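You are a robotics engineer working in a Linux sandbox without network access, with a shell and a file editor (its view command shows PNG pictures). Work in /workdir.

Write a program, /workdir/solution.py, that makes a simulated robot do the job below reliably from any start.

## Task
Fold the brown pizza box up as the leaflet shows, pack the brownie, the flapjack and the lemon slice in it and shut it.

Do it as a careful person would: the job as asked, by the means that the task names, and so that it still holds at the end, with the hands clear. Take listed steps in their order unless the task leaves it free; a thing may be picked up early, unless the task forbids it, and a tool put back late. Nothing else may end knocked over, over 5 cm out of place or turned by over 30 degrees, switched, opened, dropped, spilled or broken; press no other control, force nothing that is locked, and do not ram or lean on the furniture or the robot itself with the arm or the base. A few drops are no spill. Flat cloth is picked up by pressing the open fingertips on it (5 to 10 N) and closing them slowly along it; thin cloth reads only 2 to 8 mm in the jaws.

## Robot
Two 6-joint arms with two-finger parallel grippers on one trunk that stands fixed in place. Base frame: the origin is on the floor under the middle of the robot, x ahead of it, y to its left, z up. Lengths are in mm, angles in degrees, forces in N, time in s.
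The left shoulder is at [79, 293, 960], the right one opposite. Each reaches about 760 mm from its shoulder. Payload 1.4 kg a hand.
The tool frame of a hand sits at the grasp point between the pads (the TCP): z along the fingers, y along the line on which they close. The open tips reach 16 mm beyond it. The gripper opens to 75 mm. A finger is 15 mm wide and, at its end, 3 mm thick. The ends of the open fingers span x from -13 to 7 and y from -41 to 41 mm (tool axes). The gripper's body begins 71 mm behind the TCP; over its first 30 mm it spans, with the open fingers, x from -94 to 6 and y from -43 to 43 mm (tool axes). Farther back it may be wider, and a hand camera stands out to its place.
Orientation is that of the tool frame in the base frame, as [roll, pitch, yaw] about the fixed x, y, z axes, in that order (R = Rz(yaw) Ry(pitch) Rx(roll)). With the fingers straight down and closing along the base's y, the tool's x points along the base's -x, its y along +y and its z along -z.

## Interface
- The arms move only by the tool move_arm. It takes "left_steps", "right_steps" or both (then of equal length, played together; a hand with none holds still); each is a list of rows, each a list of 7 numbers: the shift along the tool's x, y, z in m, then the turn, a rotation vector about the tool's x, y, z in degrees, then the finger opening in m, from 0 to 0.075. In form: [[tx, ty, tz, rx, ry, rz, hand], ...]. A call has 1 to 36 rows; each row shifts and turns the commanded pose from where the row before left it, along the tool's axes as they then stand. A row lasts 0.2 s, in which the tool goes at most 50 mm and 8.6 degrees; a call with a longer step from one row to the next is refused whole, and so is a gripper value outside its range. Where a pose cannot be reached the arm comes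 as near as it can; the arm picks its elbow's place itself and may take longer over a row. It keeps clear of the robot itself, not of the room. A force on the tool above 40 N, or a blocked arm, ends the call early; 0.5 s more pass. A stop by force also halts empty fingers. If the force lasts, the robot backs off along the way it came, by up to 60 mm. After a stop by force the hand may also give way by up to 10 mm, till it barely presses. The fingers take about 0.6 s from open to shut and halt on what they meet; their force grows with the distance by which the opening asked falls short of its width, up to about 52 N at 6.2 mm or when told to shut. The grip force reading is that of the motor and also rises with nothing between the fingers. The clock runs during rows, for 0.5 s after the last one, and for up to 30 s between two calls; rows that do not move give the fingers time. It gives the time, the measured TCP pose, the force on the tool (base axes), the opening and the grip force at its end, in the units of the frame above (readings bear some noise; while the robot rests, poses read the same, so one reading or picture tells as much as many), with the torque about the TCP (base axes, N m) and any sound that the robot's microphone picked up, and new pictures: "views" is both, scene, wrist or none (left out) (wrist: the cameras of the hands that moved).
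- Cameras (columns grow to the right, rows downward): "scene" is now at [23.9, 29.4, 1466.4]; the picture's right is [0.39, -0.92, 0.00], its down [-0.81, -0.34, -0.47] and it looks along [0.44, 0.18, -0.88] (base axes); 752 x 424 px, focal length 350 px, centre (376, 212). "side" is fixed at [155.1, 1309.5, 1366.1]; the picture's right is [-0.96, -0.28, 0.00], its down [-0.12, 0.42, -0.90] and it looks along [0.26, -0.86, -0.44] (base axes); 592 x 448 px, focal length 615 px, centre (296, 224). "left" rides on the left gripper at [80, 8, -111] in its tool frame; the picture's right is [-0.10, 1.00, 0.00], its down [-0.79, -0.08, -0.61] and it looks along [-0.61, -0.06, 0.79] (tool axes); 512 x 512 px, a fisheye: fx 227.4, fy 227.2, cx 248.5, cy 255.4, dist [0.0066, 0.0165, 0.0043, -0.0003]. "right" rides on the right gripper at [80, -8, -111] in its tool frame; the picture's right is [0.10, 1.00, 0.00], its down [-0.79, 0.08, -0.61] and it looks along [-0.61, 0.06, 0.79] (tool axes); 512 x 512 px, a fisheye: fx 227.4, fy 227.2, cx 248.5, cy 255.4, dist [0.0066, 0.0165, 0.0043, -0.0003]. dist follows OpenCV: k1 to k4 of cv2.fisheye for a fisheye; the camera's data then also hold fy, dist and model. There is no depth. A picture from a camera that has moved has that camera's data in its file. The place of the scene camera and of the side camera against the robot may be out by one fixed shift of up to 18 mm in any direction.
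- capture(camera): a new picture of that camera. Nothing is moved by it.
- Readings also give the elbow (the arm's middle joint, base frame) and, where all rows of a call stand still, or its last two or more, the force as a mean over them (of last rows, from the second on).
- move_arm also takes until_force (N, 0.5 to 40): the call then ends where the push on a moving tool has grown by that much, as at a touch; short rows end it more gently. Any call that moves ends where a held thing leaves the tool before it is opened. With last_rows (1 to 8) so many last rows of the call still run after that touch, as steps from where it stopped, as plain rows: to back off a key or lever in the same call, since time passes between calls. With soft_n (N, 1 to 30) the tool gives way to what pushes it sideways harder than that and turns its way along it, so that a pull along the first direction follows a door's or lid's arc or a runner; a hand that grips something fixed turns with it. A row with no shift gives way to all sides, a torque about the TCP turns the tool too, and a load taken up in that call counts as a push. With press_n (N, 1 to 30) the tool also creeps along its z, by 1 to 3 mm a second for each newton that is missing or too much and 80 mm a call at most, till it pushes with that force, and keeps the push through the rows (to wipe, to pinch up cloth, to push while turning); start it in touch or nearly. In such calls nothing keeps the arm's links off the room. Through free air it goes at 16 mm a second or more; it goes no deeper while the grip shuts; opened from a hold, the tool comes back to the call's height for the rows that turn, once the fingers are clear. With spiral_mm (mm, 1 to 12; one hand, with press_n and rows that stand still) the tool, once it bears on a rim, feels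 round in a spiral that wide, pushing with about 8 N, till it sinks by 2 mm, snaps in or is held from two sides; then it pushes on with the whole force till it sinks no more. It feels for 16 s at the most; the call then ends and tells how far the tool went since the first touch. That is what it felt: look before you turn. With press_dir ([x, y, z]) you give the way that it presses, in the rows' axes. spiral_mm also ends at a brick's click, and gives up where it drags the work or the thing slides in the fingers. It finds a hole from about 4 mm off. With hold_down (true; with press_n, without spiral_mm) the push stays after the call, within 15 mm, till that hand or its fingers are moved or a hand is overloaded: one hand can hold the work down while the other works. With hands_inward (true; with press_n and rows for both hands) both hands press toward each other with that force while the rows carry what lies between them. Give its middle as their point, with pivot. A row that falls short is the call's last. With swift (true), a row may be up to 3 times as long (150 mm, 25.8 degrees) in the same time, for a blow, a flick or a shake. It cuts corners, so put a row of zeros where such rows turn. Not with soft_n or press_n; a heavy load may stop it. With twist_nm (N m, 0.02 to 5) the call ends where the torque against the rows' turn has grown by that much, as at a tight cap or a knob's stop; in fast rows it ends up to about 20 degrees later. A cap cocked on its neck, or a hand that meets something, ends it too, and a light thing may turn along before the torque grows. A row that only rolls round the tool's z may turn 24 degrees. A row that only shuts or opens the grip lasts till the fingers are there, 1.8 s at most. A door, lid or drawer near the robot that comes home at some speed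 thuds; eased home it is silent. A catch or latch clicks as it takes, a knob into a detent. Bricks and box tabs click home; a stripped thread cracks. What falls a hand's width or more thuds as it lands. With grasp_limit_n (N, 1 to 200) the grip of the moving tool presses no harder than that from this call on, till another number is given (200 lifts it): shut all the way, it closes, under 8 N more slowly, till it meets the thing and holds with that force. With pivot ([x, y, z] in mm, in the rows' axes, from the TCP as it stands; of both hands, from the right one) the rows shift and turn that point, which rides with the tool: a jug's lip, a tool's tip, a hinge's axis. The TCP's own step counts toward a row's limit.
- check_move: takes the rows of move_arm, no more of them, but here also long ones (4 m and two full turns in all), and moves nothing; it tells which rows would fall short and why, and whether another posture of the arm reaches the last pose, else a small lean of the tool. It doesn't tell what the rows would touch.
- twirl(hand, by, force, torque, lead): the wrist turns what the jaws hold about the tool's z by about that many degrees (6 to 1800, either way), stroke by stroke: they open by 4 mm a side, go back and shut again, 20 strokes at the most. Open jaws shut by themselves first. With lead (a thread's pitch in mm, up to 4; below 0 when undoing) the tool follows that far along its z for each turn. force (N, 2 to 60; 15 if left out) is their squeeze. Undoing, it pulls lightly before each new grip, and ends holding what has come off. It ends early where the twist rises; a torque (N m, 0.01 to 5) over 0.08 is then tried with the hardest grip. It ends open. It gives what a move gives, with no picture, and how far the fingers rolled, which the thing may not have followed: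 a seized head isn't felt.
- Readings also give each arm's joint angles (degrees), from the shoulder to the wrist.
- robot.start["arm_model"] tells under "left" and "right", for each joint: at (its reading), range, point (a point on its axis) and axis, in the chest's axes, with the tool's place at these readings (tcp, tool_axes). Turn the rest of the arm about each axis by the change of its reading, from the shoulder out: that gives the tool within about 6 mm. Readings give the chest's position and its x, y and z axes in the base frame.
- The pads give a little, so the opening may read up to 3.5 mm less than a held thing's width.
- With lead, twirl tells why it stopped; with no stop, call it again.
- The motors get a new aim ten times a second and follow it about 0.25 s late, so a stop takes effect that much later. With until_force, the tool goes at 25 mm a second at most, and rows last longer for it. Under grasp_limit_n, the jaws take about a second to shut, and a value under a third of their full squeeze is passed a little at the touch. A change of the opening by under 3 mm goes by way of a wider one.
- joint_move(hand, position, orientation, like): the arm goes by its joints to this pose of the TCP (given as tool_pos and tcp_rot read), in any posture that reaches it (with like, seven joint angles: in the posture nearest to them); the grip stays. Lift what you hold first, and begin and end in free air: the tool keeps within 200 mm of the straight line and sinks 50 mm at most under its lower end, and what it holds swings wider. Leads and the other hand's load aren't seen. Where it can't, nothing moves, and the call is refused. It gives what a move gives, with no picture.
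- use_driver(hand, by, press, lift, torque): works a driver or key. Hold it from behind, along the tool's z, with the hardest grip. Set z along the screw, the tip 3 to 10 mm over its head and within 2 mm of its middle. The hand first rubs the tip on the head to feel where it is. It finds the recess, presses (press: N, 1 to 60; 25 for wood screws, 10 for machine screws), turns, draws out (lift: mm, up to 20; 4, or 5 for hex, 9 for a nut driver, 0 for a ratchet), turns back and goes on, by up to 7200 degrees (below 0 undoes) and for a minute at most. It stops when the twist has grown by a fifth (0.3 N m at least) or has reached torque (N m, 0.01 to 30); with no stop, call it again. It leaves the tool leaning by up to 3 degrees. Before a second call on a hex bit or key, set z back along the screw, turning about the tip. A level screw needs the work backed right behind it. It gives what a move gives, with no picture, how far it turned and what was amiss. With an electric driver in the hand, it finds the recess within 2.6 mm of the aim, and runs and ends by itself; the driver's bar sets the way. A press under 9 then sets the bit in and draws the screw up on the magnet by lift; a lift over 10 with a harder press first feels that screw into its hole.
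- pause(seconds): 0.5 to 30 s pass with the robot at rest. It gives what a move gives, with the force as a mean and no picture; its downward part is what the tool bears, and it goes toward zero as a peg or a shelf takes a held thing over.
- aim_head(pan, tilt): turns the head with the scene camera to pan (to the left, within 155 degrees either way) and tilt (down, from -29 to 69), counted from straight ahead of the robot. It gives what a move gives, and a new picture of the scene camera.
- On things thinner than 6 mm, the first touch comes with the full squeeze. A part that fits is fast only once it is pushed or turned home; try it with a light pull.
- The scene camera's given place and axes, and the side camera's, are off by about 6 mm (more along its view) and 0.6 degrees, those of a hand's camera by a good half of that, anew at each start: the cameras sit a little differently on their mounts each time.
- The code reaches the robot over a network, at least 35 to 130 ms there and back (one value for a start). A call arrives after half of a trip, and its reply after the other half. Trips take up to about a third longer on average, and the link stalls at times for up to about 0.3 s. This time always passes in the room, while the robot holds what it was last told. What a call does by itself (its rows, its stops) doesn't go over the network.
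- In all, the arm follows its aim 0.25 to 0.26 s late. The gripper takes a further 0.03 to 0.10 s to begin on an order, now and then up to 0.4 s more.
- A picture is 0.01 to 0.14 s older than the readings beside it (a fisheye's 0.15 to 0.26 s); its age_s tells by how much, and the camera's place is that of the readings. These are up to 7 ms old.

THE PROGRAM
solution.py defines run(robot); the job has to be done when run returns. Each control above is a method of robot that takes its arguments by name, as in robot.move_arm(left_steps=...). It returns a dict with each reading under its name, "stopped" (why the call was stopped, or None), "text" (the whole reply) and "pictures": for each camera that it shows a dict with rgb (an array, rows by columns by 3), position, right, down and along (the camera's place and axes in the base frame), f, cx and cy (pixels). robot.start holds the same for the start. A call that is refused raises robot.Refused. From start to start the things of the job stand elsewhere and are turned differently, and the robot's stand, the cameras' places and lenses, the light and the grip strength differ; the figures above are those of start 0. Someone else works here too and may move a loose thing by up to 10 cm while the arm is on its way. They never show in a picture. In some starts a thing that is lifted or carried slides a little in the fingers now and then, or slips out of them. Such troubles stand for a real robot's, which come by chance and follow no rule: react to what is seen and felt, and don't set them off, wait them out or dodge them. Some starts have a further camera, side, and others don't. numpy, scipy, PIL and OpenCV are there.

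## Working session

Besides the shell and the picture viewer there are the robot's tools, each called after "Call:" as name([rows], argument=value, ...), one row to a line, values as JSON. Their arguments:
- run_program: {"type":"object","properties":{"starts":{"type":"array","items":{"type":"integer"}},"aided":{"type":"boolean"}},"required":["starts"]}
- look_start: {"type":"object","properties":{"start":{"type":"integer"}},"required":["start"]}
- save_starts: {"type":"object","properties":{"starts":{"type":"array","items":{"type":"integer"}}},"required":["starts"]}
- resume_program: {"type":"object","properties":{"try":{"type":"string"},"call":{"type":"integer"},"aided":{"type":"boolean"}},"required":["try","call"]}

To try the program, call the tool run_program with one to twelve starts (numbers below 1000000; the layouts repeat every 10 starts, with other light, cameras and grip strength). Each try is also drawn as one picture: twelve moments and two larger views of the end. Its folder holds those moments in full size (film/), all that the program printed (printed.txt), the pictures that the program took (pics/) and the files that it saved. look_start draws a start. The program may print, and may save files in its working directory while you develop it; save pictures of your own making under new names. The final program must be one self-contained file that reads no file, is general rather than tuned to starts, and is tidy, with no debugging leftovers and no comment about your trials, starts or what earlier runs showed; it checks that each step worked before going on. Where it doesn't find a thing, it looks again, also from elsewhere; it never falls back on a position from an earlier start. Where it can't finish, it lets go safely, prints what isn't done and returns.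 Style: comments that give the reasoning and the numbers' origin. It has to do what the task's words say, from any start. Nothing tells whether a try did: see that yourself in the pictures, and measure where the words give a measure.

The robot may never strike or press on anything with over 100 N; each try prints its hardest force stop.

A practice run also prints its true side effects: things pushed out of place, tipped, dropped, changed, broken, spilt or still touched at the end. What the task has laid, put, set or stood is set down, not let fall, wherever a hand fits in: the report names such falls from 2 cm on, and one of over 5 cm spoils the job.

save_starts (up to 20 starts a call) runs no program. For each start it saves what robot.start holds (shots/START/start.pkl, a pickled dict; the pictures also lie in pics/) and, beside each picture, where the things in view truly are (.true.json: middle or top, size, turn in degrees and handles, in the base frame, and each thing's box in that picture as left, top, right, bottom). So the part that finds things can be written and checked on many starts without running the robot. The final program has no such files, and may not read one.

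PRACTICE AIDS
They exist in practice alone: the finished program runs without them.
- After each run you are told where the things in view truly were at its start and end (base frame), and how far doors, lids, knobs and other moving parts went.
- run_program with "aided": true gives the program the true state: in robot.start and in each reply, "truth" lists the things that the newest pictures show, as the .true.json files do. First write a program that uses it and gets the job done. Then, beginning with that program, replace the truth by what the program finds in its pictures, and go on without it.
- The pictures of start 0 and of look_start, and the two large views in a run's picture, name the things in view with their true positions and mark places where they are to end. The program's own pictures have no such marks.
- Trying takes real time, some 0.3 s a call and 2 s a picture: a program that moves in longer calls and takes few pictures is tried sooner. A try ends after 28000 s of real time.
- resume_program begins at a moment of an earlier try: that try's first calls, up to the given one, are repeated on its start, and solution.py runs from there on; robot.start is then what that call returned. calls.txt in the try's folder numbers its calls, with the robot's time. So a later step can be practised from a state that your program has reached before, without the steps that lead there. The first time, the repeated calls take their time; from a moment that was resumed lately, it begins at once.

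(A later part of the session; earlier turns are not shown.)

```bash
cd /workdir; ls; ls dev; wc -l dev/*.py; cat mkall; cat dev/dry; cat lg
```

```text
__pycache__
dev
lg
mk
mkall
pics
runs
shots
solution.py
start0
tmp
a_core.py
b_box.py
base0.py
c_see.py
d_job0.py
dry
e.py
e2.py
e3.py
f_fold.py
g0.py
g_lid.py
geo.py
h_cake.py
kin.py
kin0.py
o1.py
o10.py
o11.py
o12.py
o13.py
o14.py
o15.py
o16.py
o2.py
o3.py
o4.py
o5.py
o6.py
o7.py
o8.py
o9.py
plan.py
t1.py
t2.py
t3.py
t4.py
t5.py
t6.py
util.py
v0.py
v1.py
v2.py
v3.py
vv.py
vw
z_dev.py
   300 dev/a_core.py
   160 dev/b_box.py
    19 dev/base0.py
   294 dev/c_see.py
   203 dev/d_job0.py
    17 dev/e.py
     3 dev/e2.py
    18 dev/e3.py
   292 dev/f_fold.py
     4 dev/g0.py
   235 dev/g_lid.py
    27 dev/geo.py
   259 dev/h_cake.py
    54 dev/kin.py
    15 dev/kin0.py
    22 dev/o1.py
    37 dev/o10.py
    29 dev/o11.py
    32 dev/o12.py
    30 dev/o13.py
    15 dev/o14.py
    22 dev/o15.py
    28 dev/o16.py
    66 dev/o2.py
    32 dev/o3.py
    14 dev/o4.py
    19 dev/o5.py
    16 dev/o6.py
    17 dev/o7.py
    37 dev/o8.py
    23 dev/o9.py
    67 dev/plan.py
    14 dev/t1.py
    25 dev/t2.py
    28 dev/t3.py
    12 dev/t4.py
     6 dev/t5.py
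     3 dev/t6.py
    34 dev/util.py
    12 dev/v0.py
    11 dev/v1.py
    19 dev/v2.py
    11 dev/v3.py
    24 dev/vv.py
    83 dev/z_dev.py
  2688 total
#!/bin/bash
cd /workdir/dev; ../mk "$@" f_fold.py g_lid.py h_cake.py e.py
#!/usr/bin/env python3
# dry [layouts]: runs solution.py against a robot that is always where it was aimed, with perfect eyes
import sys,os,pickle,json,traceback; sys.path.insert(0,'/workdir'); os.chdir('/workdir/tmp')
import solution as S, numpy as np
S.RESUME=None
for n in ('keep','versus','gauge','mark','where','fingers','show'): setattr(S,n,lambda *a,**k:None)
def LOG(*a):
    if a and isinstance(a[0],str) and (a[0].startswith('!!') or 'Error' in a[0] or 'Failed' in a[0]): print(*a)
S.LOG=LOG
G=dict(S.__dict__); src=open('/workdir/dev/plan.py').read(); exec(src[src.index('def hull'):src.index('def fold_axes')]+src[src.index('def plate'):src.index('def path_balls')],G)
EDGE=[295,332,295,247,243,292,285,238,285,290]; END=[-360,-365,-464,-465,-360,-262,-415,-320,-350,-368]
def here(): return ' '.join([f'{f.name}:{f.lineno}' for f in traceback.extract_stack() if 'solution' in f.filename and f.name not in('move','orders','step','<dictcomp>','<lambda>','insist')][-2:])
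low={}; cur={}
def note(k,v,*more):
    if v<low.get(k,(99,))[0]: low[k]=(round(v),'L%d'%cur['L'],*more)
def call(self,name,**a):
    self.robot.n+=1
    for h,arm in self.arms.items():
        arm.q=arm.aim_q+S.PLAY*arm.way; arm.opening=arm.gap
        if arm.gap==0: arm.opening=40 if any(k in here() for k in ('lift:','set_down','bring_over','lay:')) else 8 if 'take_wall' in here() or 'roll' in here() else 2
    self.heard+=' click' if 'lock' in here() else ''
    return {**cur['st'],'stopped':None}
S.Body.call=call
o=S.Arm.order
def order(self,p,R,push):
    r=self.solve(p,R)[1]
    if r<12: note((self.hand,here()),r,p.round(),self.solve(p,R)[0].round())
    return o(self,p,R,push)
S.Arm.order=order
op=S.Body.play
def play(self,orders,*a,**k):
    for i in range(0,max(len(o) for o in orders.values()),2):
        B={}
        for h,arm in self.arms.items():
            q,g=orders[h][min(i,len(orders[h])-1)] if h in orders else (arm.told,arm.gap)
            _,_,p,R=S.links(h,q); B[h]=G['balls'](h,p+R@S.TIP,R,g)[0]
        for tag,v,lim in (('apart',G['apart'](B['left'],B['right']),42),('plate',min(G['plate'](b[:27]) for b in B.values()),36)):
            if v<lim: note((tag,here()),v,'row',i)
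    return op(self,orders,*a,**k)
S.Body.play=play
E=S.Eyes
class V:
    def coloured(s,n): return None
    def pixels(s,P): return P
S.sample=lambda im,P: 1.*(np.arange(len(P))<41)
E.hand_view=E.scene_view=lambda *a:V()
E.seen_in=lambda s,v:s.box
def survey(self,postures):
    self.park(*S.HANDS); self.box=self.box or S.Box(*cur['T']['brown pizza box']); self.edge,self.end=EDGE[cur['L']],END[cur['L']]
    for hand,s in S.SIDE.items():
        for x,y,z,out,aside,roll in postures: self.move(**{hand:self.look_way(hand,self.box.at(0,0,z)+(x,s*y,0),out,s*aside,s*roll)})
        p,R=self.arms[hand].aim; self.move(**{hand:[S.Way(p+40*S.UP,R),self.park_way(hand)]})
E.survey=survey
def fit_box(self,views,unsure=(),**k):
    for n in unsure:
        if 'ear' in n: self.box.angles[n]=88
    return self.box
E.fit_box=fit_box
S.Folder.bears=lambda *a:True
def cake_in(self,view,cake,*a,**k): 
    c=cake.moved(cur['T'][cake.name]); return c
S.Packer.cake_in=cake_in
for fn in ('draw','lift','let_go','shove'):
    def wrap(fn=fn,f=getattr(S.Packer,fn)):
        def g(self,*a,**k):
            if fn=='let_go': p,R=self.arms['right'].aim; cur['T'][cur['held']]=S.vec(p[0],p[1],np.degrees(np.arctan2(R[1,0],R[0,0]))%180); cur['moves']+=' %s>%d,%d'%(cur['held'][0],p[0],p[1])
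            r=f(self,*a,**k)
            if fn=='draw': cur['T'][a[0]][:2]=a[1][:2]; cur['moves']+=' %s~%d,%d'%(a[0][0],*a[1][:2])
            if fn=='shove': cur['T'][a[0]][:2]=self.box.at(-20,a[1],0)[:2]
            if fn=='lift': cur['held']=a[0]
            return r
        setattr(S.Packer,fn,g)
    wrap()
BOX=[[458,228,-3.8],[496,136,1.7],[497,46,16.7],[457,71,22.4],[388.55,132.87,-11.05],[479,292,21],[492,44,18],[444,280,12],[457,251,-16.4],[522,115,9.3]]
for L in map(int,sys.argv[1:] or range(10)):
    T={}
    for k in (L,L+10):
        for f in ('scene','right','left'): T.update({t['name']:S.vec(*t['centre'][:2],t['yaw']) for t in json.load(open(f'/workdir/shots/{k}/pics/000_{f}.true.json'))['things'] if t['name'] in S.CAKES})
    T['brown pizza box']=BOX[L]
    cur.update(L=L,T=T,moves='',st=pickle.load(open(f'/workdir/shots/{L}/start.pkl','rb')))
    class Rb: start=cur['st']; Refused=KeyError
    S.run(Rb()); print(L,cur['moves'],flush=True)
for k,v in low.items(): print(*k,*v)
#!/bin/bash
# lg [width] [all]
f=$(ls -d /workdir/runs/* | tail -1)/log.txt
sed "s/  */ /g; s/\[ /[/g; s/ \]/]/g; s/'//g; s/\.0\b//g; s/back ear/be/g; s/front ear/fe/g; s/: / /g" $f | if [ -z "$2" ]; then sed -E 's/(side.|fe.|be.) (8[4-9]|9[0-2])(, )?//g; s/front (89|90|91)(, )?//; s/top 7[6-9](, )?//; s/inner (10[1-4]|9[89])(, )?//; s/top 8[01](, )?//; s/wing. 89(, )?//g'; else cat; fi | cut -c1-${1:-200}
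```

```bash
cd /workdir/dev; cat a_core.py
```

```text
import copy
import re

import cv2
import numpy as np
from scipy.ndimage import gaussian_filter, map_coordinates
from scipy.optimize import least_squares
from scipy.spatial import ConvexHull
from scipy.spatial.transform import Rotation

HANDS = ('left', 'right')
SIDE = {'left': 1.0, 'right': -1.0}
UP = np.array([0.0, 0.0, 1.0])
TABLE = 740.0


class Failed(Exception):
    """A step did not work and cannot be put right."""


# ---------------------------------------------------------------- geometry

def vec(*a):
    return np.array(a, float)


def unit(v):
    v = np.asarray(v, float)
    return v / np.linalg.norm(v)


def turn(v):
    """Rotation matrix of a rotation vector in degrees."""
    return cv2.Rodrigues(np.radians(np.asarray(v, float)))[0]


def turn_of(R):
    return np.degrees(Rotation.from_matrix(R).as_rotvec())


def cosd(a):
    return np.cos(np.radians(a))


def sind(a):
    return np.sin(np.radians(a))


def frame(z, x):
    """Tool axes with the fingers along z and the camera as near to x as can be."""
    z = unit(z)
    x = unit(np.asarray(x, float) - z * np.dot(x, z))
    return np.c_[x, np.cross(z, x), z]


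# The arm's links, from arm_model with all joints turned back to zero.
RANGE = np.array([[-148, 173], [-88, 118], [2, 175], [-88, 88], [2, 178], [-118, 118]], float)
UPPER, FORE, KINK = 264.0, np.hypot(60, 245), np.degrees(np.arctan2(60, 245))


def links(hand, q):
    """Points on the six joint axes, the axes, and the TCP's pose, for a faultless arm."""
    s = SIDE[hand]
    steps = [(60, 300 * s, 960), (20, 0, 0), (0, 0, 264), (-60, 0, 245), (0, 0, 74), (0, 0, 0)]
    axes = [(0, 0, -s), (0, 1, 0), (0, 1, 0), (0, 1, 0), (-s, 0, 0), (0, 1, 0)]
    p, R, P, A = np.zeros(3), np.eye(3), [], []
    for step, axis, angle in zip(steps, axes, q):
        p = p + R @ step
        P.append(p)
        A.append(R @ axis)
        R = R @ turn(np.multiply(axis, angle))
    return (np.array(P), np.array(A), p + R @ (44, -166.3 * s, 0),
            R @ np.array([[1, 0, 0], [0, 0, -s], [0, s, 0]]))


def joints_for(hand, p, R):
    """Elbow-up joint angles for a TCP pose, and the room left to the nearest limit in degrees.
    The last 12 mm of the reach are not used: with a straight elbow, friction reads as 40 N."""
    s, x, z = SIDE[hand], R[:, 0], R[:, 2]
    w = p - 166.3 * z - 44 * x - (60, 300 * s, 960)
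    swing = np.arctan2(w[1], w[0])
    out = vec(np.cos(swing), np.sin(swing), 0)
    pitch = np.arctan2(z @ out, z[2]) % (2 * np.pi)
    r, h = w @ out - 20 - 74 * np.sin(pitch), w[2] - 74 * np.cos(pitch)
    bend = np.arccos(np.clip((r * r + h * h - UPPER ** 2 - FORE ** 2) / (2 * UPPER * FORE), -1, 1))
    lean = np.arctan2(r, h) - np.arctan2(FORE * np.sin(bend), UPPER + FORE * np.cos(bend))
    x0 = np.cos(pitch) * out - np.sin(pitch) * UP
    q = np.degrees([-s * swing, lean, bend, pitch - lean - bend,
                    np.arccos(np.clip(s * (z[0] * out[1] - z[1] * out[0]), -1, 1)),
                    -s * np.arctan2(np.cross(x0, x) @ z, x0 @ x)]) + vec(0, 0, KINK, -KINK, 0, 0)
    return q, min((q - RANGE[:, 0]).min(), (RANGE[:, 1] - q).min(), (UPPER + FORE - np.hypot(r, h) - 12) / 1.5)


# ---------------------------------------------------------------- the arms

TIP = vec(0, 0, 16)                                   # middle of the fingers' ends, from the TCP
PLAY = vec(0.17, 0.0, 0.0, 0.13, 0.22, 0.26)          # half the gears' backlash, degrees
STIFF = np.radians(vec(80, 80, 80, 10, 10, 10))       # joint stiffness, N m a degree
BASE_MIDDLE = vec(400, 0, 800)


class Arm:
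    """One arm: how it differs from a faultless one, its friction, and what it was last told.

    All poses outside this class are true poses of the fingers' ends ("the tip")."""

    def __init__(self, hand, reading):
        self.hand = hand
        self.fault = np.zeros(18)      # joint zeros (6), shift and turn of the base (6) and of the camera (6)
        self.fingers = np.zeros(3)     # where the camera sees the tip, against where it should be
        self.drag = np.array([[0.4, 1.2, 1.1, 0.8, 0.7, 0.6]] * 2)   # lag by friction, going down and going up
        self.way = np.zeros(6)         # the way that each joint last went
        self.gap = 75.0
        self.read(reading)
        self.told = self.q.copy()
        self.aim = self.pose()
        self.aim_q = self.q.copy()
        self.push = np.zeros(6)

    def read(self, reading):
        """The pose reads finer than the joint angles, so the joints are taken from it."""
        R = Rotation.from_euler('xyz', reading[self.hand + '_tcp_rot'], degrees=True).as_matrix()
        self.q = joints_for(self.hand, vec(*reading[self.hand + '_tool_pos']), R)[0]
        self.force = vec(*reading.get(self.hand + '_mean force', reading[self.hand + '_contact_force']))
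        self.opening = reading[self.hand + '_finger_gap']

    def mount(self, q, way, fault):
        """True pose of the tool frame that the camera's data refer to."""
        _, _, p, R = links(self.hand, q + fault[:6] - PLAY * way)
        B = turn(fault[9:12])
        p, R = B @ (p - BASE_MIDDLE) + BASE_MIDDLE + fault[6:9], B @ R
        return p + R @ fault[12:15], R @ turn(fault[15:18])

    def pose(self, q=None):
        p, R = self.mount(self.q if q is None else q, self.way, self.fault)
        return p + R @ (TIP + self.fingers), R

    def solve(self, p, R):
        """Joint readings (backlash aside) that bring the tip to a pose, and the room left."""
        f = self.fault
        Rf = R @ turn(f[15:18]).T
        pf = p - R @ (TIP + self.fingers) - Rf @ f[12:15]
        B = turn(f[9:12])
        q, room = joints_for(self.hand, B.T @ (pf - f[6:9] - BASE_MIDDLE) + BASE_MIDDLE, B.T @ Rf)
        q = q - f[:6]
        return q, min(room, (q - RANGE[:, 0]).min(), (RANGE[:, 1] - q).min())

    def order(self, p, R, push):
        """The joint order that brings the tip to a pose: past it by each joint's friction,
        and by the give of the soft joints under the force that the tip is to exert."""
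        q, room = self.solve(p, R)
        if room < 0:
            raise Failed('the %s hand cannot reach %s' % (self.hand, np.round(p)))
        step = q - self.aim_q
        self.way = np.clip(self.way + step / 0.12, -1, 1)
        self.aim, self.aim_q, self.push = (p, R), q, push
        P, A, tcp, axes = links(self.hand, q)
        give = (np.cross(A, (tcp + axes @ TIP - P) / 1000) @ push[:3] + A @ push[3:]) / STIFF
        q = q + self.way * (PLAY + np.where(self.way > 0, self.drag[1], self.drag[0]))
        # An arm counts as blocked once it stays about 110 mm behind its order.
        for share in np.arange(1, 0, -0.03):
            if np.linalg.norm(links(self.hand, q + share * give)[2] - tcp) < 100:
                break
        return q + share * give

    def force_for(self, shift):
        """The change of push that would move the tip so far, were it free."""
        P, A, tcp, axes = links(self.hand, self.q)
        J = np.cross(A, tcp + axes @ TIP - P)
        return np.linalg.solve(J.T @ (J * np.radians(1 / STIFF)[:, None]) / 1000, shift)

    def rows_to(self, q, gap):
        """Rows from the last order to a new one; one row, unless that would be too long."""
        _, _, p0, R0 = links(self.hand, self.told)
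        _, _, p1, R1 = links(self.hand, q)
        spin = turn_of(R0.T @ R1)
        self.told, self.gap = q, gap
        return R0.T @ (p1 - p0), spin, gap


def cut_rows(shift, spin, gap, n):
    return [[*(turn(spin * i / n).T @ shift / n / 1000), *(spin / n), gap / 1000] for i in range(n)]


class Way:
    """A pose on a hand's way. speed is in mm a row; push is the force that the hand is to exert
    (at the tip, or at the point `at`), and twist a torque on top of it.
    The tip goes there in a straight line or, if `free`, by turning each joint evenly."""

    def __init__(self, p, R, gap=None, speed=35.0, push=(0, 0, 0), at=None, twist=(0, 0, 0), free=False):
        self.p, self.R, self.gap, self.speed, self.free = vec(*p), R, gap, speed, free
        self.push = np.r_[push, vec(*twist) + (0 if at is None else np.cross(at - self.p, push) / 1000)]


class Body:
    """Moves the hands along ways given in true coordinates."""

    def __init__(self, robot):
        self.robot = robot
        self.last = robot.start
        self.arms = {h: Arm(h, robot.start) for h in HANDS}
        self.heard = ''

    def call(self, name, **args):
        reply = getattr(self.robot, name)(**args)
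        if 'left_tool_pos' in reply:
            self.last = reply
            for arm in self.arms.values():
                arm.read(reply)
        self.heard += ' '.join(line for line in reply['text'].split('\n') if 'sound' in line or 'hear' in line)
        return reply

    def orders(self, hand, ways):
        arm, out = self.arms[hand], []
        gap = arm.gap
        for w in ways:
            (p0, R0), push0, gap0 = arm.aim, arm.push, gap
            gap = gap if w.gap is None else w.gap
            spin = turn_of(R0.T @ w.R)
            n = int(np.ceil(max(np.linalg.norm(w.p - p0) / w.speed, np.linalg.norm(spin) / min(7.0, 2.5 + w.speed / 4),
                                np.linalg.norm((w.push - push0) * (1, 1, 1, 5, 5, 5)) / 3.0, abs(gap - gap0) / 25.0, 1)))
            q0, q1 = arm.aim_q, arm.solve(w.p, w.R)[0]
            for t in np.arange(1, n + 1) / n:
                p, R = p0 + (w.p - p0) * t, R0 @ turn(spin * t)
                if w.free and t < 1:
                    p, R = arm.pose(q0 + (q1 - q0) * t + PLAY * arm.way)
                out.append((arm.order(p, R, push0 + (w.push - push0) * t), gap0 + (gap - gap0) * t))
        return out

    def play(self, orders, rest=1, carrying=False, **options):
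        """Sends joint orders as rows, both hands in step."""
        count, done = max(len(o) for o in orders.values()) + rest, 0
        while done < count:
            rows, owner = {h: [] for h in orders}, []
            while done < count and len(owner) < 30:
                legs = {h: self.arms[h].rows_to(*o[min(done, len(o) - 1)]) for h, o in orders.items()}
                n = max(int(max(np.linalg.norm(s) / 49.0, np.linalg.norm(r) / 8.4)) + 1 for s, r, _ in legs.values())
                for h in orders:
                    rows[h] += cut_rows(*legs[h], n)
                owner += [done] * n
                done += 1
            reply = self.call('move_arm', **{h + '_steps': r for h, r in rows.items()}, **options)
            why = reply['stopped'] or ''.join(line for line in reply['text'].split('\n') if 'out of reach' in line)
            if not why:
                continue
            if reply['stopped']:      # a stop lets both arms go slack
                orders = {h: orders.get(h, [(arm.told, arm.gap)]) for h, arm in self.arms.items()}
            for h in orders:
                self.arms[h].told = self.arms[h].q.copy()
            if 'held thing' in why and not carrying:
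                # Card that touches both fingers counts as held; its coming free is no mishap.
                row = re.search(r'row (\d+)', why)
                done = min(owner[min(int(row[1]), len(owner)) - 1] if row else done, count - 1)
                continue
            for h in orders:
                arm = self.arms[h]
                arm.aim, arm.aim_q, arm.push = arm.pose(), arm.q.copy(), np.zeros(6)
            raise Failed('a move was cut short: ' + why)

    def move(self, rest=1, left=None, right=None, **options):
        ways = {h: w if isinstance(w, list) else [w] for h, w in zip(HANDS, (left, right)) if w}
        self.play({h: self.orders(h, w) for h, w in ways.items()}, rest, **options)

    def miss(self, hand):
        arm = self.arms[hand]
        return arm.pose()[0] - arm.aim[0]

    def settle(self, *hands, within=1.0):
        """In free air: nudges each joint that has stuck short of its aim, or slid past it."""
        for _ in range(3):
            orders = {}
            for h in hands:
                arm = self.arms[h]
                if np.linalg.norm(self.miss(h)) < within:
                    continue
                left = arm.aim_q + PLAY * arm.way - arm.q
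                q = arm.told.copy()
                for j in np.nonzero(abs(left) > 0.06)[0]:
                    s = np.sign(left[j])
                    if (arm.told[j] - arm.q[j]) * s > 0.6 * arm.drag[int(s > 0), j]:
                        q[j] += left[j]
                    else:
                        q[j] = arm.aim_q[j] + s * (PLAY[j] + 0.9 * arm.drag[int(s > 0), j])
                    arm.way[j] = s
                orders[h] = [(q, arm.gap)]
            if not orders:
                return
            before = {h: self.arms[h].q.copy() for h in orders}
            self.play(orders, rest=0)
            for h in orders:
                self.learn_drag(h, before[h], 0.08)

    def learn_drag(self, hand, before, least):
        """A joint that has just crept toward its order lags it by exactly its friction."""
        arm = self.arms[hand]
        for j in range(6):
            s = np.sign(arm.q[j] - before[j])
            lag = (arm.told[j] - arm.q[j]) * s
            if abs(arm.q[j] - before[j]) > least and s == arm.way[j] and 0 < lag < 2.5:
                arm.drag[int(s > 0), j] += 0.35 * (lag - arm.drag[int(s > 0), j])
```

```bash
cd /workdir/dev; cat b_box.py c_see.py
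```

```text
# ---------------------------------------------------------------- the box

CARD = 2.9
FACE = CARD / 2
BASE_W, BASE_L, WALL = 91.6, 96.6, 53.0


def whole(half):
    return half + [(-x, y) for x, y in half[::-1]]


def make_panels():
    """The flat blank in its own frame: x across, y from the front wall to the lid, z up from
    the card's middle. Each panel: its parent, a point on its crease, the crease's axis (a
    positive turn folds it up), and its outline, anticlockwise."""
    P = {'base': (None, (0, 0), (0, 0), whole([(91.6, -96.6), (91.6, 96.6)])),
         'front': ('base', (0, -96.6), (-1, 0), whole([(91.6, -149.6), (91.6, -96.6)])),
         'top': ('front', (0, -149.6), (-1, 0), whole([(88.5, -156.5), (88.5, -149.6)])),
         'inner': ('top', (0, -156.5), (-1, 0), whole([(34, -207.6), (34, -210.7), (68, -210.7), (68, -207.6),
                                                      (86.7, -207.6), (88.5, -156.5)])),
         'back': ('base', (0, 96.6), (1, 0), whole([(90.3, 96.6), (90.3, 149.5)])),
         'lid': ('back', (0, 149.5), (1, 0), whole([(87, 149.5), (87, 333)])),
         'flap': ('lid', (0, 333), (1, 0), whole([(82.4, 333), (70.8, 378.8)]))}
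    for name, s in (('+', 1), ('-', -1)):
        def own(points):
            return [(s * x, y) for x, y in points][::s]
        P['side' + name] = ('base', (91.6 * s, 0), (0, -s), own([(91.6, -93.1), (144.8, -93.1), (144.8, 93.1), (91.6, 93.1)]))
        P['front ear' + name] = ('side' + name, (0, -93.1), (-1, 0),
                                 own([(93.5, -153.2), (133.2, -153.2), (142.9, -133.7), (142.9, -93.1), (93.5, -93.1)]))
        P['back ear' + name] = ('side' + name, (0, 93.1), (1, 0),
                                own([(93.5, 93.1), (142.9, 93.1), (142.9, 133.7), (133.2, 153.4), (93.5, 153.4)]))
        P['wing' + name] = ('lid', (87 * s, 0), (0, -s), own([(87, 156), (99, 160.5), (111, 169), (122.5, 185),
                                                              (132.5, 205), (132.5, 310), (87, 326.8)]))
    return {n: (parent, vec(*at, 0), vec(*axis, 0), np.c_[np.array(line, float), np.zeros(len(line))])
            for n, (parent, at, axis, line) in P.items()}


PANELS = make_panels()
CREASES = [n for n in PANELS if n != 'base']


def panel_poses(angles):
    """Each panel's turn and shift from the flat blank, in the box's frame."""
    out = {'base': (np.eye(3), np.zeros(3))}
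    for name in CREASES:
        parent, at, axis, _ = PANELS[name]
        R, t = out[parent]
        Q = turn(axis * angles[name])
        out[name] = (R @ Q, R @ (at - Q @ at) + t)
    return out


def family(name):
    """The numbers of the panels that turn with a crease."""
    return [list(PANELS).index(name)] + [k for child in CREASES if PANELS[child][0] == name for k in family(child)]


class Faces:
    """A thing's flat faces, and points along their outlines with the outward direction at each."""

    def __init__(self, lines, thickness, step):
        self.lines, self.half, self.hulls = lines, thickness / 2, []
        face, at, out = [], [], []
        for k, line in enumerate(lines):
            self.hulls.append(ConvexHull(line[:, :2]).equations)
            for a, b in zip(line, np.roll(line, -1, 0)):
                length = np.linalg.norm(b - a)
                for t in np.linspace(3.5, length - 3.5, max(2, int(length / step))) if length > 12 else ():
                    face.append(k)
                    at.append(a + (b - a) * t / length)
                    out.append(np.cross(b - a, UP) / length)
        self.face, self.at, self.out = np.array(face), np.array(at), np.array(out)


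class Thing:
    """Something on the table: its place (x, y, yaw) and the angles of its creases, if any."""

    def __init__(self, x, y, yaw):
        self.place, self.angles = vec(x, y, yaw), {}

    def moved(self, place=None, **angles):
        """The same thing at another place, or with some creases at other angles."""
        other = copy.copy(self)
        other.place, other.angles = vec(*(self.place if place is None else place)), {**self.angles, **angles}
        return other

    def corners(self):
        return [line @ R.T + t for line, R, t in zip(self.faces.lines, *self.poses())]

    def distance(self, place):
        """How far it lies from a place; a degree counts as 2 mm, as it does 115 mm from the middle."""
        return np.linalg.norm((self.place - place) * (1, 1, 2))


class Box(Thing):
    """The box. It may be rocked forward about the foot of its front wall."""
    faces = Faces([line for _, _, _, line in PANELS.values()], CARD, 5.0)
    foot = vec(0, -BASE_L - FACE, -FACE)
    name, rock = 'card', 0.0

    def __init__(self, x, y, yaw):
        super().__init__(x, y, yaw)
        self.angles = dict.fromkeys(CREASES, 0.0)

    @property
    def R(self):
        return turn(UP * self.place[2]) @ turn((self.rock, 0, 0))

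    def rocked(self, rock):
        other = self.moved()
        other.rock = rock
        return other

    def at(self, *p):
        """A point of the box's frame in the room."""
        return vec(*self.place[:2], TABLE + FACE) + turn(UP * self.place[2]) @ self.foot + self.R @ (p - self.foot)

    def local(self, p):
        return (p - self.at(0, 0, 0)) @ self.R

    def poses(self):
        R, t = map(np.array, zip(*panel_poses(self.angles).values()))
        return self.R @ R, t @ self.R.T + self.at(0, 0, 0)

    def point(self, name, x, y, z=0.0):
        """A point of the flat blank in the room, and its panel's axes."""
        R, t = panel_poses(self.angles)[name]
        return self.at(*(R @ vec(x, y, z) + t)), self.R @ R


CAKE = vec(100, 40, 21)


class Cake(Thing):
    """A slice: a block whose length lies along its yaw."""
    faces = Faces([np.c_[whole([(a / 2, -b / 2), (a / 2, b / 2)]), np.zeros(4)]
                   for a, b in CAKE[[[0, 1], [0, 2], [0, 2], [2, 1], [2, 1]]]], 0.0, 4.0)
    sides = np.array([turn(v) for v in ((0, 0, 0), (90, 0, 0), (-90, 0, 0), (0, 90, 0), (0, -90, 0))])
    floor = TABLE

    def __init__(self, name, x, y, yaw):
        super().__init__(x, y, yaw)
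        self.name = name

    def poses(self):
        R = turn(UP * self.place[2])
        return R @ self.sides, (self.sides[:, :, 2] * CAKE / 2) @ R.T + vec(*self.place[:2], self.floor + CAKE[2] / 2)


def crease(box, name, along=0.0):
    """A crease in the room: the point `along` mm from its middle (counted in the blank's x or y),
    its axis, and the parent panel's outward direction and normal."""
    parent, at, axis, line = PANELS[name]
    R, t = panel_poses(box.angles)[parent]
    run = abs(axis)
    on = line[np.linalg.norm(np.cross(line - at, axis), axis=1) < 0.1] @ run
    p = at + run * ((on.min() + on.max()) / 2 + along)
    return box.at(*(R @ p + t)), box.R @ R @ axis, box.R @ R @ np.cross(UP, axis), box.R @ R @ UP


# ---------------------------------------------------------------- seeing

# Colours as the logs of red over blue ("warmth") and of red over green: light and shade leave these as they are.
COLOURS = {'grey': (0, 0), 'card': (0.42, 0.16), 'brownie': (0.42, 0.28), 'flapjack': (0.93, 0.32), 'lemon slice': (1.04, 0.13)}
CAKES = ('brownie', 'flapjack', 'lemon slice')
WARM = 0.22      # half way from grey to card


class View:
    """A picture with its camera's place p and axes R (columns: right, down, along)."""

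    def __init__(self, picture):
        self.lens = {k: v for k, v in picture.items() if k in ('f', 'fy', 'cx', 'cy', 'dist')}
        self.lens['cx'] -= 0.5       # the arrays count from a pixel's middle, the lens from its corner
        self.lens['cy'] -= 0.9
        self.p = vec(*picture['position'])
        self.R = Rotation.from_matrix(np.c_[picture['right'], picture['down'], picture['along']]).as_matrix()
        self.rgb = gaussian_filter(np.asarray(picture['rgb'], np.float32), (0.6, 0.6, 0))
        # Most bright things in view (table, wall, leaflet) are grey, which tells the exposure and the colour cast.
        logs = np.log(self.rgb + 4)
        logs -= np.median(logs[logs[..., 2] > np.percentile(logs[..., 2], 85)], 0)
        self.blue, self.hue = logs[..., 2], logs[..., :1] - logs[..., :0:-1]
        self.warmth = self.hue[..., 0]
        dark = (self.blue < -0.8) & (self.warmth < 0.15)      # the hands, and what is in their way
        self.robot = cv2.dilate(cv2.morphologyEx(dark.astype(np.float32), cv2.MORPH_OPEN, np.ones((3, 3))), np.ones((5, 5)))

    def coloured(self, name):
        """Where the picture has a thing's colour."""
        hue = gaussian_filter(self.hue, (0.8, 0.8, 0))
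        off = {n: np.linalg.norm((hue - c) * (1, 2), axis=2) for n, c in COLOURS.items()}
        return np.float32((off[name] == np.min(list(off.values()), 0)) & (off[name] < 0.3))

    def pixels(self, P):
        x, y, z = np.moveaxis((P - self.p) @ self.R, -1, 0)
        L = self.lens
        if 'dist' in L:
            r = np.hypot(x, y) + 1e-9
            t = np.arctan2(r, z)
            s = t * np.polyval([*L['dist'][::-1], 1], t * t) / r
        else:
            s = 1 / np.maximum(z, 1e-3)
        return np.stack([L['cx'] + L['f'] * x * s, L['cy'] + L.get('fy', L['f']) * y * s], -1)

    def ray(self, u, v):
        L = self.lens
        x, y = (u - L['cx']) / L['f'], (v - L['cy']) / L.get('fy', L['f'])
        if 'dist' not in L:
            return self.R @ unit((x, y, 1))
        t = r = np.hypot(x, y) + 1e-9
        for _ in range(12):
            t = r / np.polyval([*L['dist'][::-1], 1], t * t)
        return self.R @ vec(np.sin(t) * x / r, np.sin(t) * y / r, np.cos(t))

    def shows(self, uv):
        h, w = self.warmth.shape
        ok = (uv[..., 0] > 4) & (uv[..., 0] < w - 5) & (uv[..., 1] > 4) & (uv[..., 1] < h - 5)
        if 'dist' in self.lens:
            ok &= np.hypot(uv[..., 0] - self.lens['cx'], uv[..., 1] - self.lens['cy']) < 248
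        return ok


def sample(image, uv):
    return map_coordinates(image, [uv[..., 1], uv[..., 0]], order=1, mode='nearest')


def rims(thing, sides, pick):
    """Outline points in the room, each on the given side of its face's thickness."""
    R, t = thing.poses()
    face = thing.faces.face[pick]
    return np.einsum('nij,nj->ni', R[face], thing.faces.at[pick] + sides[:, None] * UP) + t[face]


class Outline:
    """Where a camera should see a thing's faces end in front of something else."""

    def __init__(self, thing, view, only=None):
        faces = thing.faces
        R, t = thing.poses()
        pick = np.nonzero(np.isin(faces.face, range(len(R)) if only is None else only))[0]
        P, N = rims(thing, np.zeros(len(pick)), pick), R[faces.face[pick], :, 2]
        O = np.einsum('nij,nj->ni', R[faces.face[pick]], faces.out[pick])
        w = np.cross(P - view.p, np.cross(N, O))
        w *= (np.where(np.sum(w * O, 1) < 0, -1, 1) / (np.linalg.norm(w, axis=1) + 1e-9))[:, None]
        sides = faces.half * np.sign(np.sum(w * N, 1))
        P = P + sides[:, None] * N
        # A ray just outside the outline has to pass every face, or meet it well behind.
        rays = P + 1.5 * w - view.p
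        behind = np.full(len(P), np.inf)
        for Rk, tk, hull in zip(R, t, faces.hulls):
            eye, d = (view.p - tk) @ Rk, rays @ Rk
            far = -eye[2] / np.where(abs(d[:, 2]) < 1e-9, 1e-9, d[:, 2])
            inside = ((eye[:2] + far[:, None] * d[:, :2]) @ hull[:, :2].T + hull[:, 2] < 0.5).all(1)
            behind = np.where(inside & (far > 0), np.minimum(behind, (far - 1) * np.linalg.norm(rays, axis=1)), behind)
        uv = view.pixels(P)
        keep = (behind > 12) & view.shows(uv)
        self.view, self.pick, self.sides, self.uv = view, pick[keep], sides[keep], uv[keep]
        self.clear = np.isinf(behind[keep])
        along = view.pixels(P[keep] + np.cross(N, O)[keep]) - self.uv
        self.m = np.c_[along[:, 1], -along[:, 0]] / (np.linalg.norm(along, axis=1)[:, None] + 1e-9)
        self.m *= np.where(np.sum(self.m * (view.pixels((P + w)[keep]) - self.uv), 1) < 0, -1, 1)[:, None]

    def steps(self, reach):
        """The best step across the outline within so many pixels: its place, its height, and whether
        the thing shows there at all. Card and cakes are darker in blue than the table, and a cut
        edge is darker than the card behind it."""
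        view, s = self.view, np.arange(-reach - 3.5, reach + 3.51, 0.5)
        X = self.uv[:, None] + s[None, :, None] * self.m[:, None]
        along = self.m[:, None, ::-1] * (1.5, -1.5)
        blue = sum(sample(view.blue, X + k * along) for k in (-1, 0, 1)) / 3
        warm = sample(view.warmth, X)
        inner, outer = warm[:, :-12], warm[:, 12:]
        score = (blue[:, 8:-4] - blue[:, 4:-8]) * (inner > WARM) * np.where(self.clear[:, None], inner - outer > 0.15, outer > WARM)
        k, rows = (np.minimum(score, 0.25 + 0.3 * score) * (1 - 0.3 * (s[6:-6] / (reach + 1)) ** 2)).argmax(1), np.arange(len(X))
        k = k.clip(1, score.shape[1] - 2)
        a, b, c = score[rows, k - 1], score[rows, k], score[rows, k + 1]
        d = s[6:-6][k] + np.clip(0.25 * (a - c) / np.minimum(a - 2 * b + c, -1e-6), -0.5, 0.5)
        hidden = sample(view.robot, self.uv) > 0.3
        return self.uv + d[:, None] * self.m, np.where(hidden, 0, b), ~hidden


def agreement(thing, views, only=None, reach=1.0):
    """Of the outline's points that show, how many have an edge under them, and how many there are."""
    found = [Outline(thing, view, only).steps(reach) for view in views]
    return sum(np.clip(height / 0.16, 0, 1).sum() for _, height, _ in found), sum(shown.sum() for _, _, shown in found)


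def refine(thing, views, spread, reaches=(6, 3, 1.5)):
    """Fits a thing's place and some of its angles to the edges in the pictures. `spread` tells by how
    much each of them may be off: 'place' (x, y, yaw), or a crease."""
    names = [n for n in spread if n != 'place']
    start = np.r_[thing.place, [thing.angles[n] for n in names]]
    size = np.r_[spread['place'], [spread[n] for n in names]]

    def posed(x):
        return thing.moved(x[:3], **dict(zip(names, x[3:])))
    x = start
    for reach in reaches:
        marks = []
        for view in views:
            line = Outline(posed(x), view)
            found, height, _ = line.steps(reach)
            ok = height > 0.1
            marks.append((view, line.sides[ok], line.pick[ok], found[ok], line.m[ok] * np.where(line.clear[ok], 1, 0.5)[:, None]))

        def misfit(x):
            now = posed(x)
            return np.concatenate([np.sum((view.pixels(rims(now, sides, pick)) - found) * m, 1)
                                   for view, sides, pick, found, m in marks] + [(x - start) / size])
        x = least_squares(misfit, x, loss='cauchy', f_scale=max(0.5, reach / 4), x_scale=size, max_nfev=25).x
    return posed(x)


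def scan(thing, views, name, angles, only):
    """Tries a crease at each of the angles; keeps that at which the named faces' edges are best seen."""
    def merit(angle):
        hits, count = agreement(thing.moved(**{name: angle}), views, only, 1.5)
        return hits - 0.45 * count
    return thing.moved(**{name: max(angles, key=merit)})


CELL = 3.0      # mm a pixel in pictures of the table from straight above


def from_above(view, low, high):
    """Points of a patch of the table, where they lie in the picture, and whether they show."""
    x, y = np.meshgrid(np.arange(low[0], high[0], CELL), np.arange(low[1], high[1], CELL))
    P = np.stack([x, y, np.full_like(x, TABLE)], -1)
    uv = view.pixels(P)
    return P, uv, view.shows(uv) & ((P - view.p) @ view.R[:, 2] > 0)


def shadow(thing, view, low, shape, grow=0.0):
    """The part of a patch of the table that a thing hides from a camera."""
    mask = np.zeros(shape, np.uint8)
    for P in thing.corners():
        d = P - view.p
        d[:, 2] = np.minimum(d[:, 2], -30)
        flat = view.p[:2] + d[:, :2] * ((TABLE - view.p[2]) / d[:, 2:])
        cv2.fillPoly(mask, [np.round((flat - low) / CELL * 16).astype(np.int32)], 1, shift=4)
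    return cv2.distanceTransform(1 - mask, cv2.DIST_L2, 3) * CELL <= grow


def search(thing, view, within, turns, others=()):
    """Slides the thing's shape over the table, at each of the turns. Returns the best place and a score
    of 1 at most: how much of a 12 mm rim inside its outline is dark or brown, and outside it is not,
    times the share of its middle that has its colour."""
    size = 12 * CELL + max(np.linalg.norm(P[:, :2] - thing.place[:2], axis=1).max() + 1.5 * (P[:, 2].max() - TABLE) for P in thing.corners())
    low = thing.place[:2] - size
    P, uv, shown = from_above(view, low - within, low + 2 * size + within)
    solid = np.float32((view.warmth > WARM) | (view.blue < -0.55))
    if thing.name == 'card':      # cakes count as part of the box, since they may lie in it
        own = np.float32(view.warmth > WARM)
    else:                         # and card counts as ground for a cake
        own = view.coloured(thing.name)
        solid *= 1 - cv2.morphologyEx(view.coloured('card'), cv2.MORPH_OPEN, np.ones((5, 5)))
    shown &= sample(view.robot * (1 - cv2.dilate(own, np.ones((9, 9)))), uv) < 0.5
    for other in others:
        shown &= ~shadow(other, view, low - within, shown.shape, 6)
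    solid, own = (2 * sample(solid, uv) - 1) * shown, np.where(shown, sample(own, uv), 0.3)

    def mean(image, weight):
        return cv2.matchTemplate(np.float32(image), np.float32(weight / abs(weight).sum()), cv2.TM_CCORR)
    best = (-np.inf, None)
    for spin in turns:
        mask = shadow(thing.moved(thing.place + (0, 0, spin)), view, low, (int(2 * size / CELL),) * 2).astype(np.uint8)
        inside, outside = (cv2.distanceTransform(m, cv2.DIST_L2, 3) * CELL for m in (mask, 1 - mask))
        score = mean(solid, np.where(mask, inside < 13, -1.0 * (outside < 13))) * np.minimum(1.4 * mean(own, 1.0 * (inside > 9)), 1)
        row, column = np.unravel_index(score.argmax(), score.shape)
        if score.max() > best[0]:
            best = score.max(), thing.moved(thing.place + (*(vec(column, row) * CELL - within), spin))
    return best[1], best[0]


def table_edges(view):
    """The x of the table's near edge and the y of its right end: long straight steps from grey up to white."""
    P, uv, shown = from_above(view, (170, -650), (700, 500))
    blue = sample(view.blue, uv)
    grey = shown & (sample(view.warmth, uv) < WARM)

    def edge(blue, grey):
        step = np.clip(blue[:, 4:] - blue[:, :-4], 0, 0.3) * (grey[:, 4:] & grey[:, :-4] & (blue[:, 4:] > -0.35))
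        return gaussian_filter(step.sum(0), 1).argmax() + 2
    near = edge(blue, grey)
    return P[0, near, 0], P[edge(blue[:200, near:].T, grey[:200, near:].T), 0, 1]


def fit_camera(view, box, shift, spin, reaches):
    """Moves a camera, which may be out by so many mm and degrees, until the flat blank's outline falls
    on its picture. Returns the fit's information matrix, or None where the outline is not there."""
    prior = np.repeat((shift, spin), 3) / 0.3      # against a scatter of 0.3 pixels
    start, x = (view.p, view.R), np.zeros(6)

    def place(x):
        view.p, view.R = start[0] + x[:3], turn(x[3:]) @ start[1]
    for reach in reaches:
        line = Outline(box, view)
        found, height, _ = line.steps(reach)
        ok = height > 0.15
        P = rims(box, line.sides[ok], line.pick[ok])

        def misfit(x):
            place(x)
            return np.r_[np.sum((view.pixels(P) - found[ok]) * line.m[ok], 1), x / prior]
        fit = least_squares(misfit, x, loss='cauchy', f_scale=max(0.5, reach / 6))
        x = fit.x
        place(x)
    if np.sum(abs(fit.fun[:-6]) < 0.7) < max(70, 0.65 * ok.sum()):
        place(np.zeros(6))
        return None
    return fit.jac.T @ fit.jac


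def tip_offset(view, p, R, gap):
    """How far the fingers' ends lie from where the camera's data put them (tool axes).
    Each finger's end is the topmost point of a dark shape; it is the corner at x = 7."""
    rays = []
    half = gap / 2 + 1.5
    for s in (-1, 1):
        guess = view.pixels(p + R @ vec(7, s * half, 16))
        u, v = np.meshgrid(np.arange(-14, 14, 0.25), np.arange(-14, 14, 0.25))
        grey = sample(view.rgb[..., 0], np.stack([u + guess[0], v + guess[1]], -1))
        dark, light = np.percentile(grey, 3), np.median(grey[:40])
        shape = grey < (dark + light) / 2
        count, label = cv2.connectedComponents(shape.astype(np.uint8))
        if light < 1.7 * dark or not shape[-1].any():
            return None
        shape = label == np.bincount(label[-1][shape[-1]]).argmax()
        top = np.nonzero(shape.any(1))[0][0]
        if top < 4 or top > 96:
            return None
        rays.append(view.ray(guess[0] + u[top:top + 4][shape[top:top + 4]].mean(), guess[1] + v[top, 0]))
    far = np.linalg.lstsq(np.c_[-rays[0], rays[1]], 2 * half * R[:, 1], rcond=None)[0]
    return R.T @ (view.p + (far[0] * rays[0] + far[1] * rays[1]) / 2 - p) - vec(7, 0, 16)


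# How far an arm's faults may be expected to go: joint zeros, base, camera (degrees and mm).
FAULT_SIZE = vec(1.5, 1.5, 1.5, 2.5, 2, 2.5, 6, 6, 6, 1, 1, 1, 4, 4, 4, 1, 1, 2)


def calibrate(arms, places, sightings):
    """Fits both arms' faults, and the places where the blank has lain, to the hand cameras' views of it."""
    def misfit(x):
        boxes, out = [Box(*place) for place in x[36:].reshape(-1, 3)], []
        for hand, q, way, (lens_p, lens_R), k, (p_in_box, R_in_box), weight in sightings:
            p, R = arms[hand].mount(q, way, x[:18] if hand == 'left' else x[18:36])
            out.append(weight @ np.r_[p + R @ lens_p - boxes[k].at(*p_in_box), turn_of(R @ lens_R @ (boxes[k].R @ R_in_box).T)])
        return np.r_[np.ravel(out), x[:36] / np.tile(FAULT_SIZE, 2), (x[36:] - np.ravel(places)) / 30]

    fit = least_squares(misfit, np.r_[arms['left'].fault, arms['right'].fault, np.ravel(places)], loss='soft_l1', f_scale=2, ftol=1e-4)
    arms['left'].fault, arms['right'].fault = fit.x[:18], fit.x[18:36]
    LOG('resid', fit.fun[:6 * len(sightings)].reshape(-1, 6).std(0))   #D
    return list(fit.x[36:].reshape(-1, 3))
```

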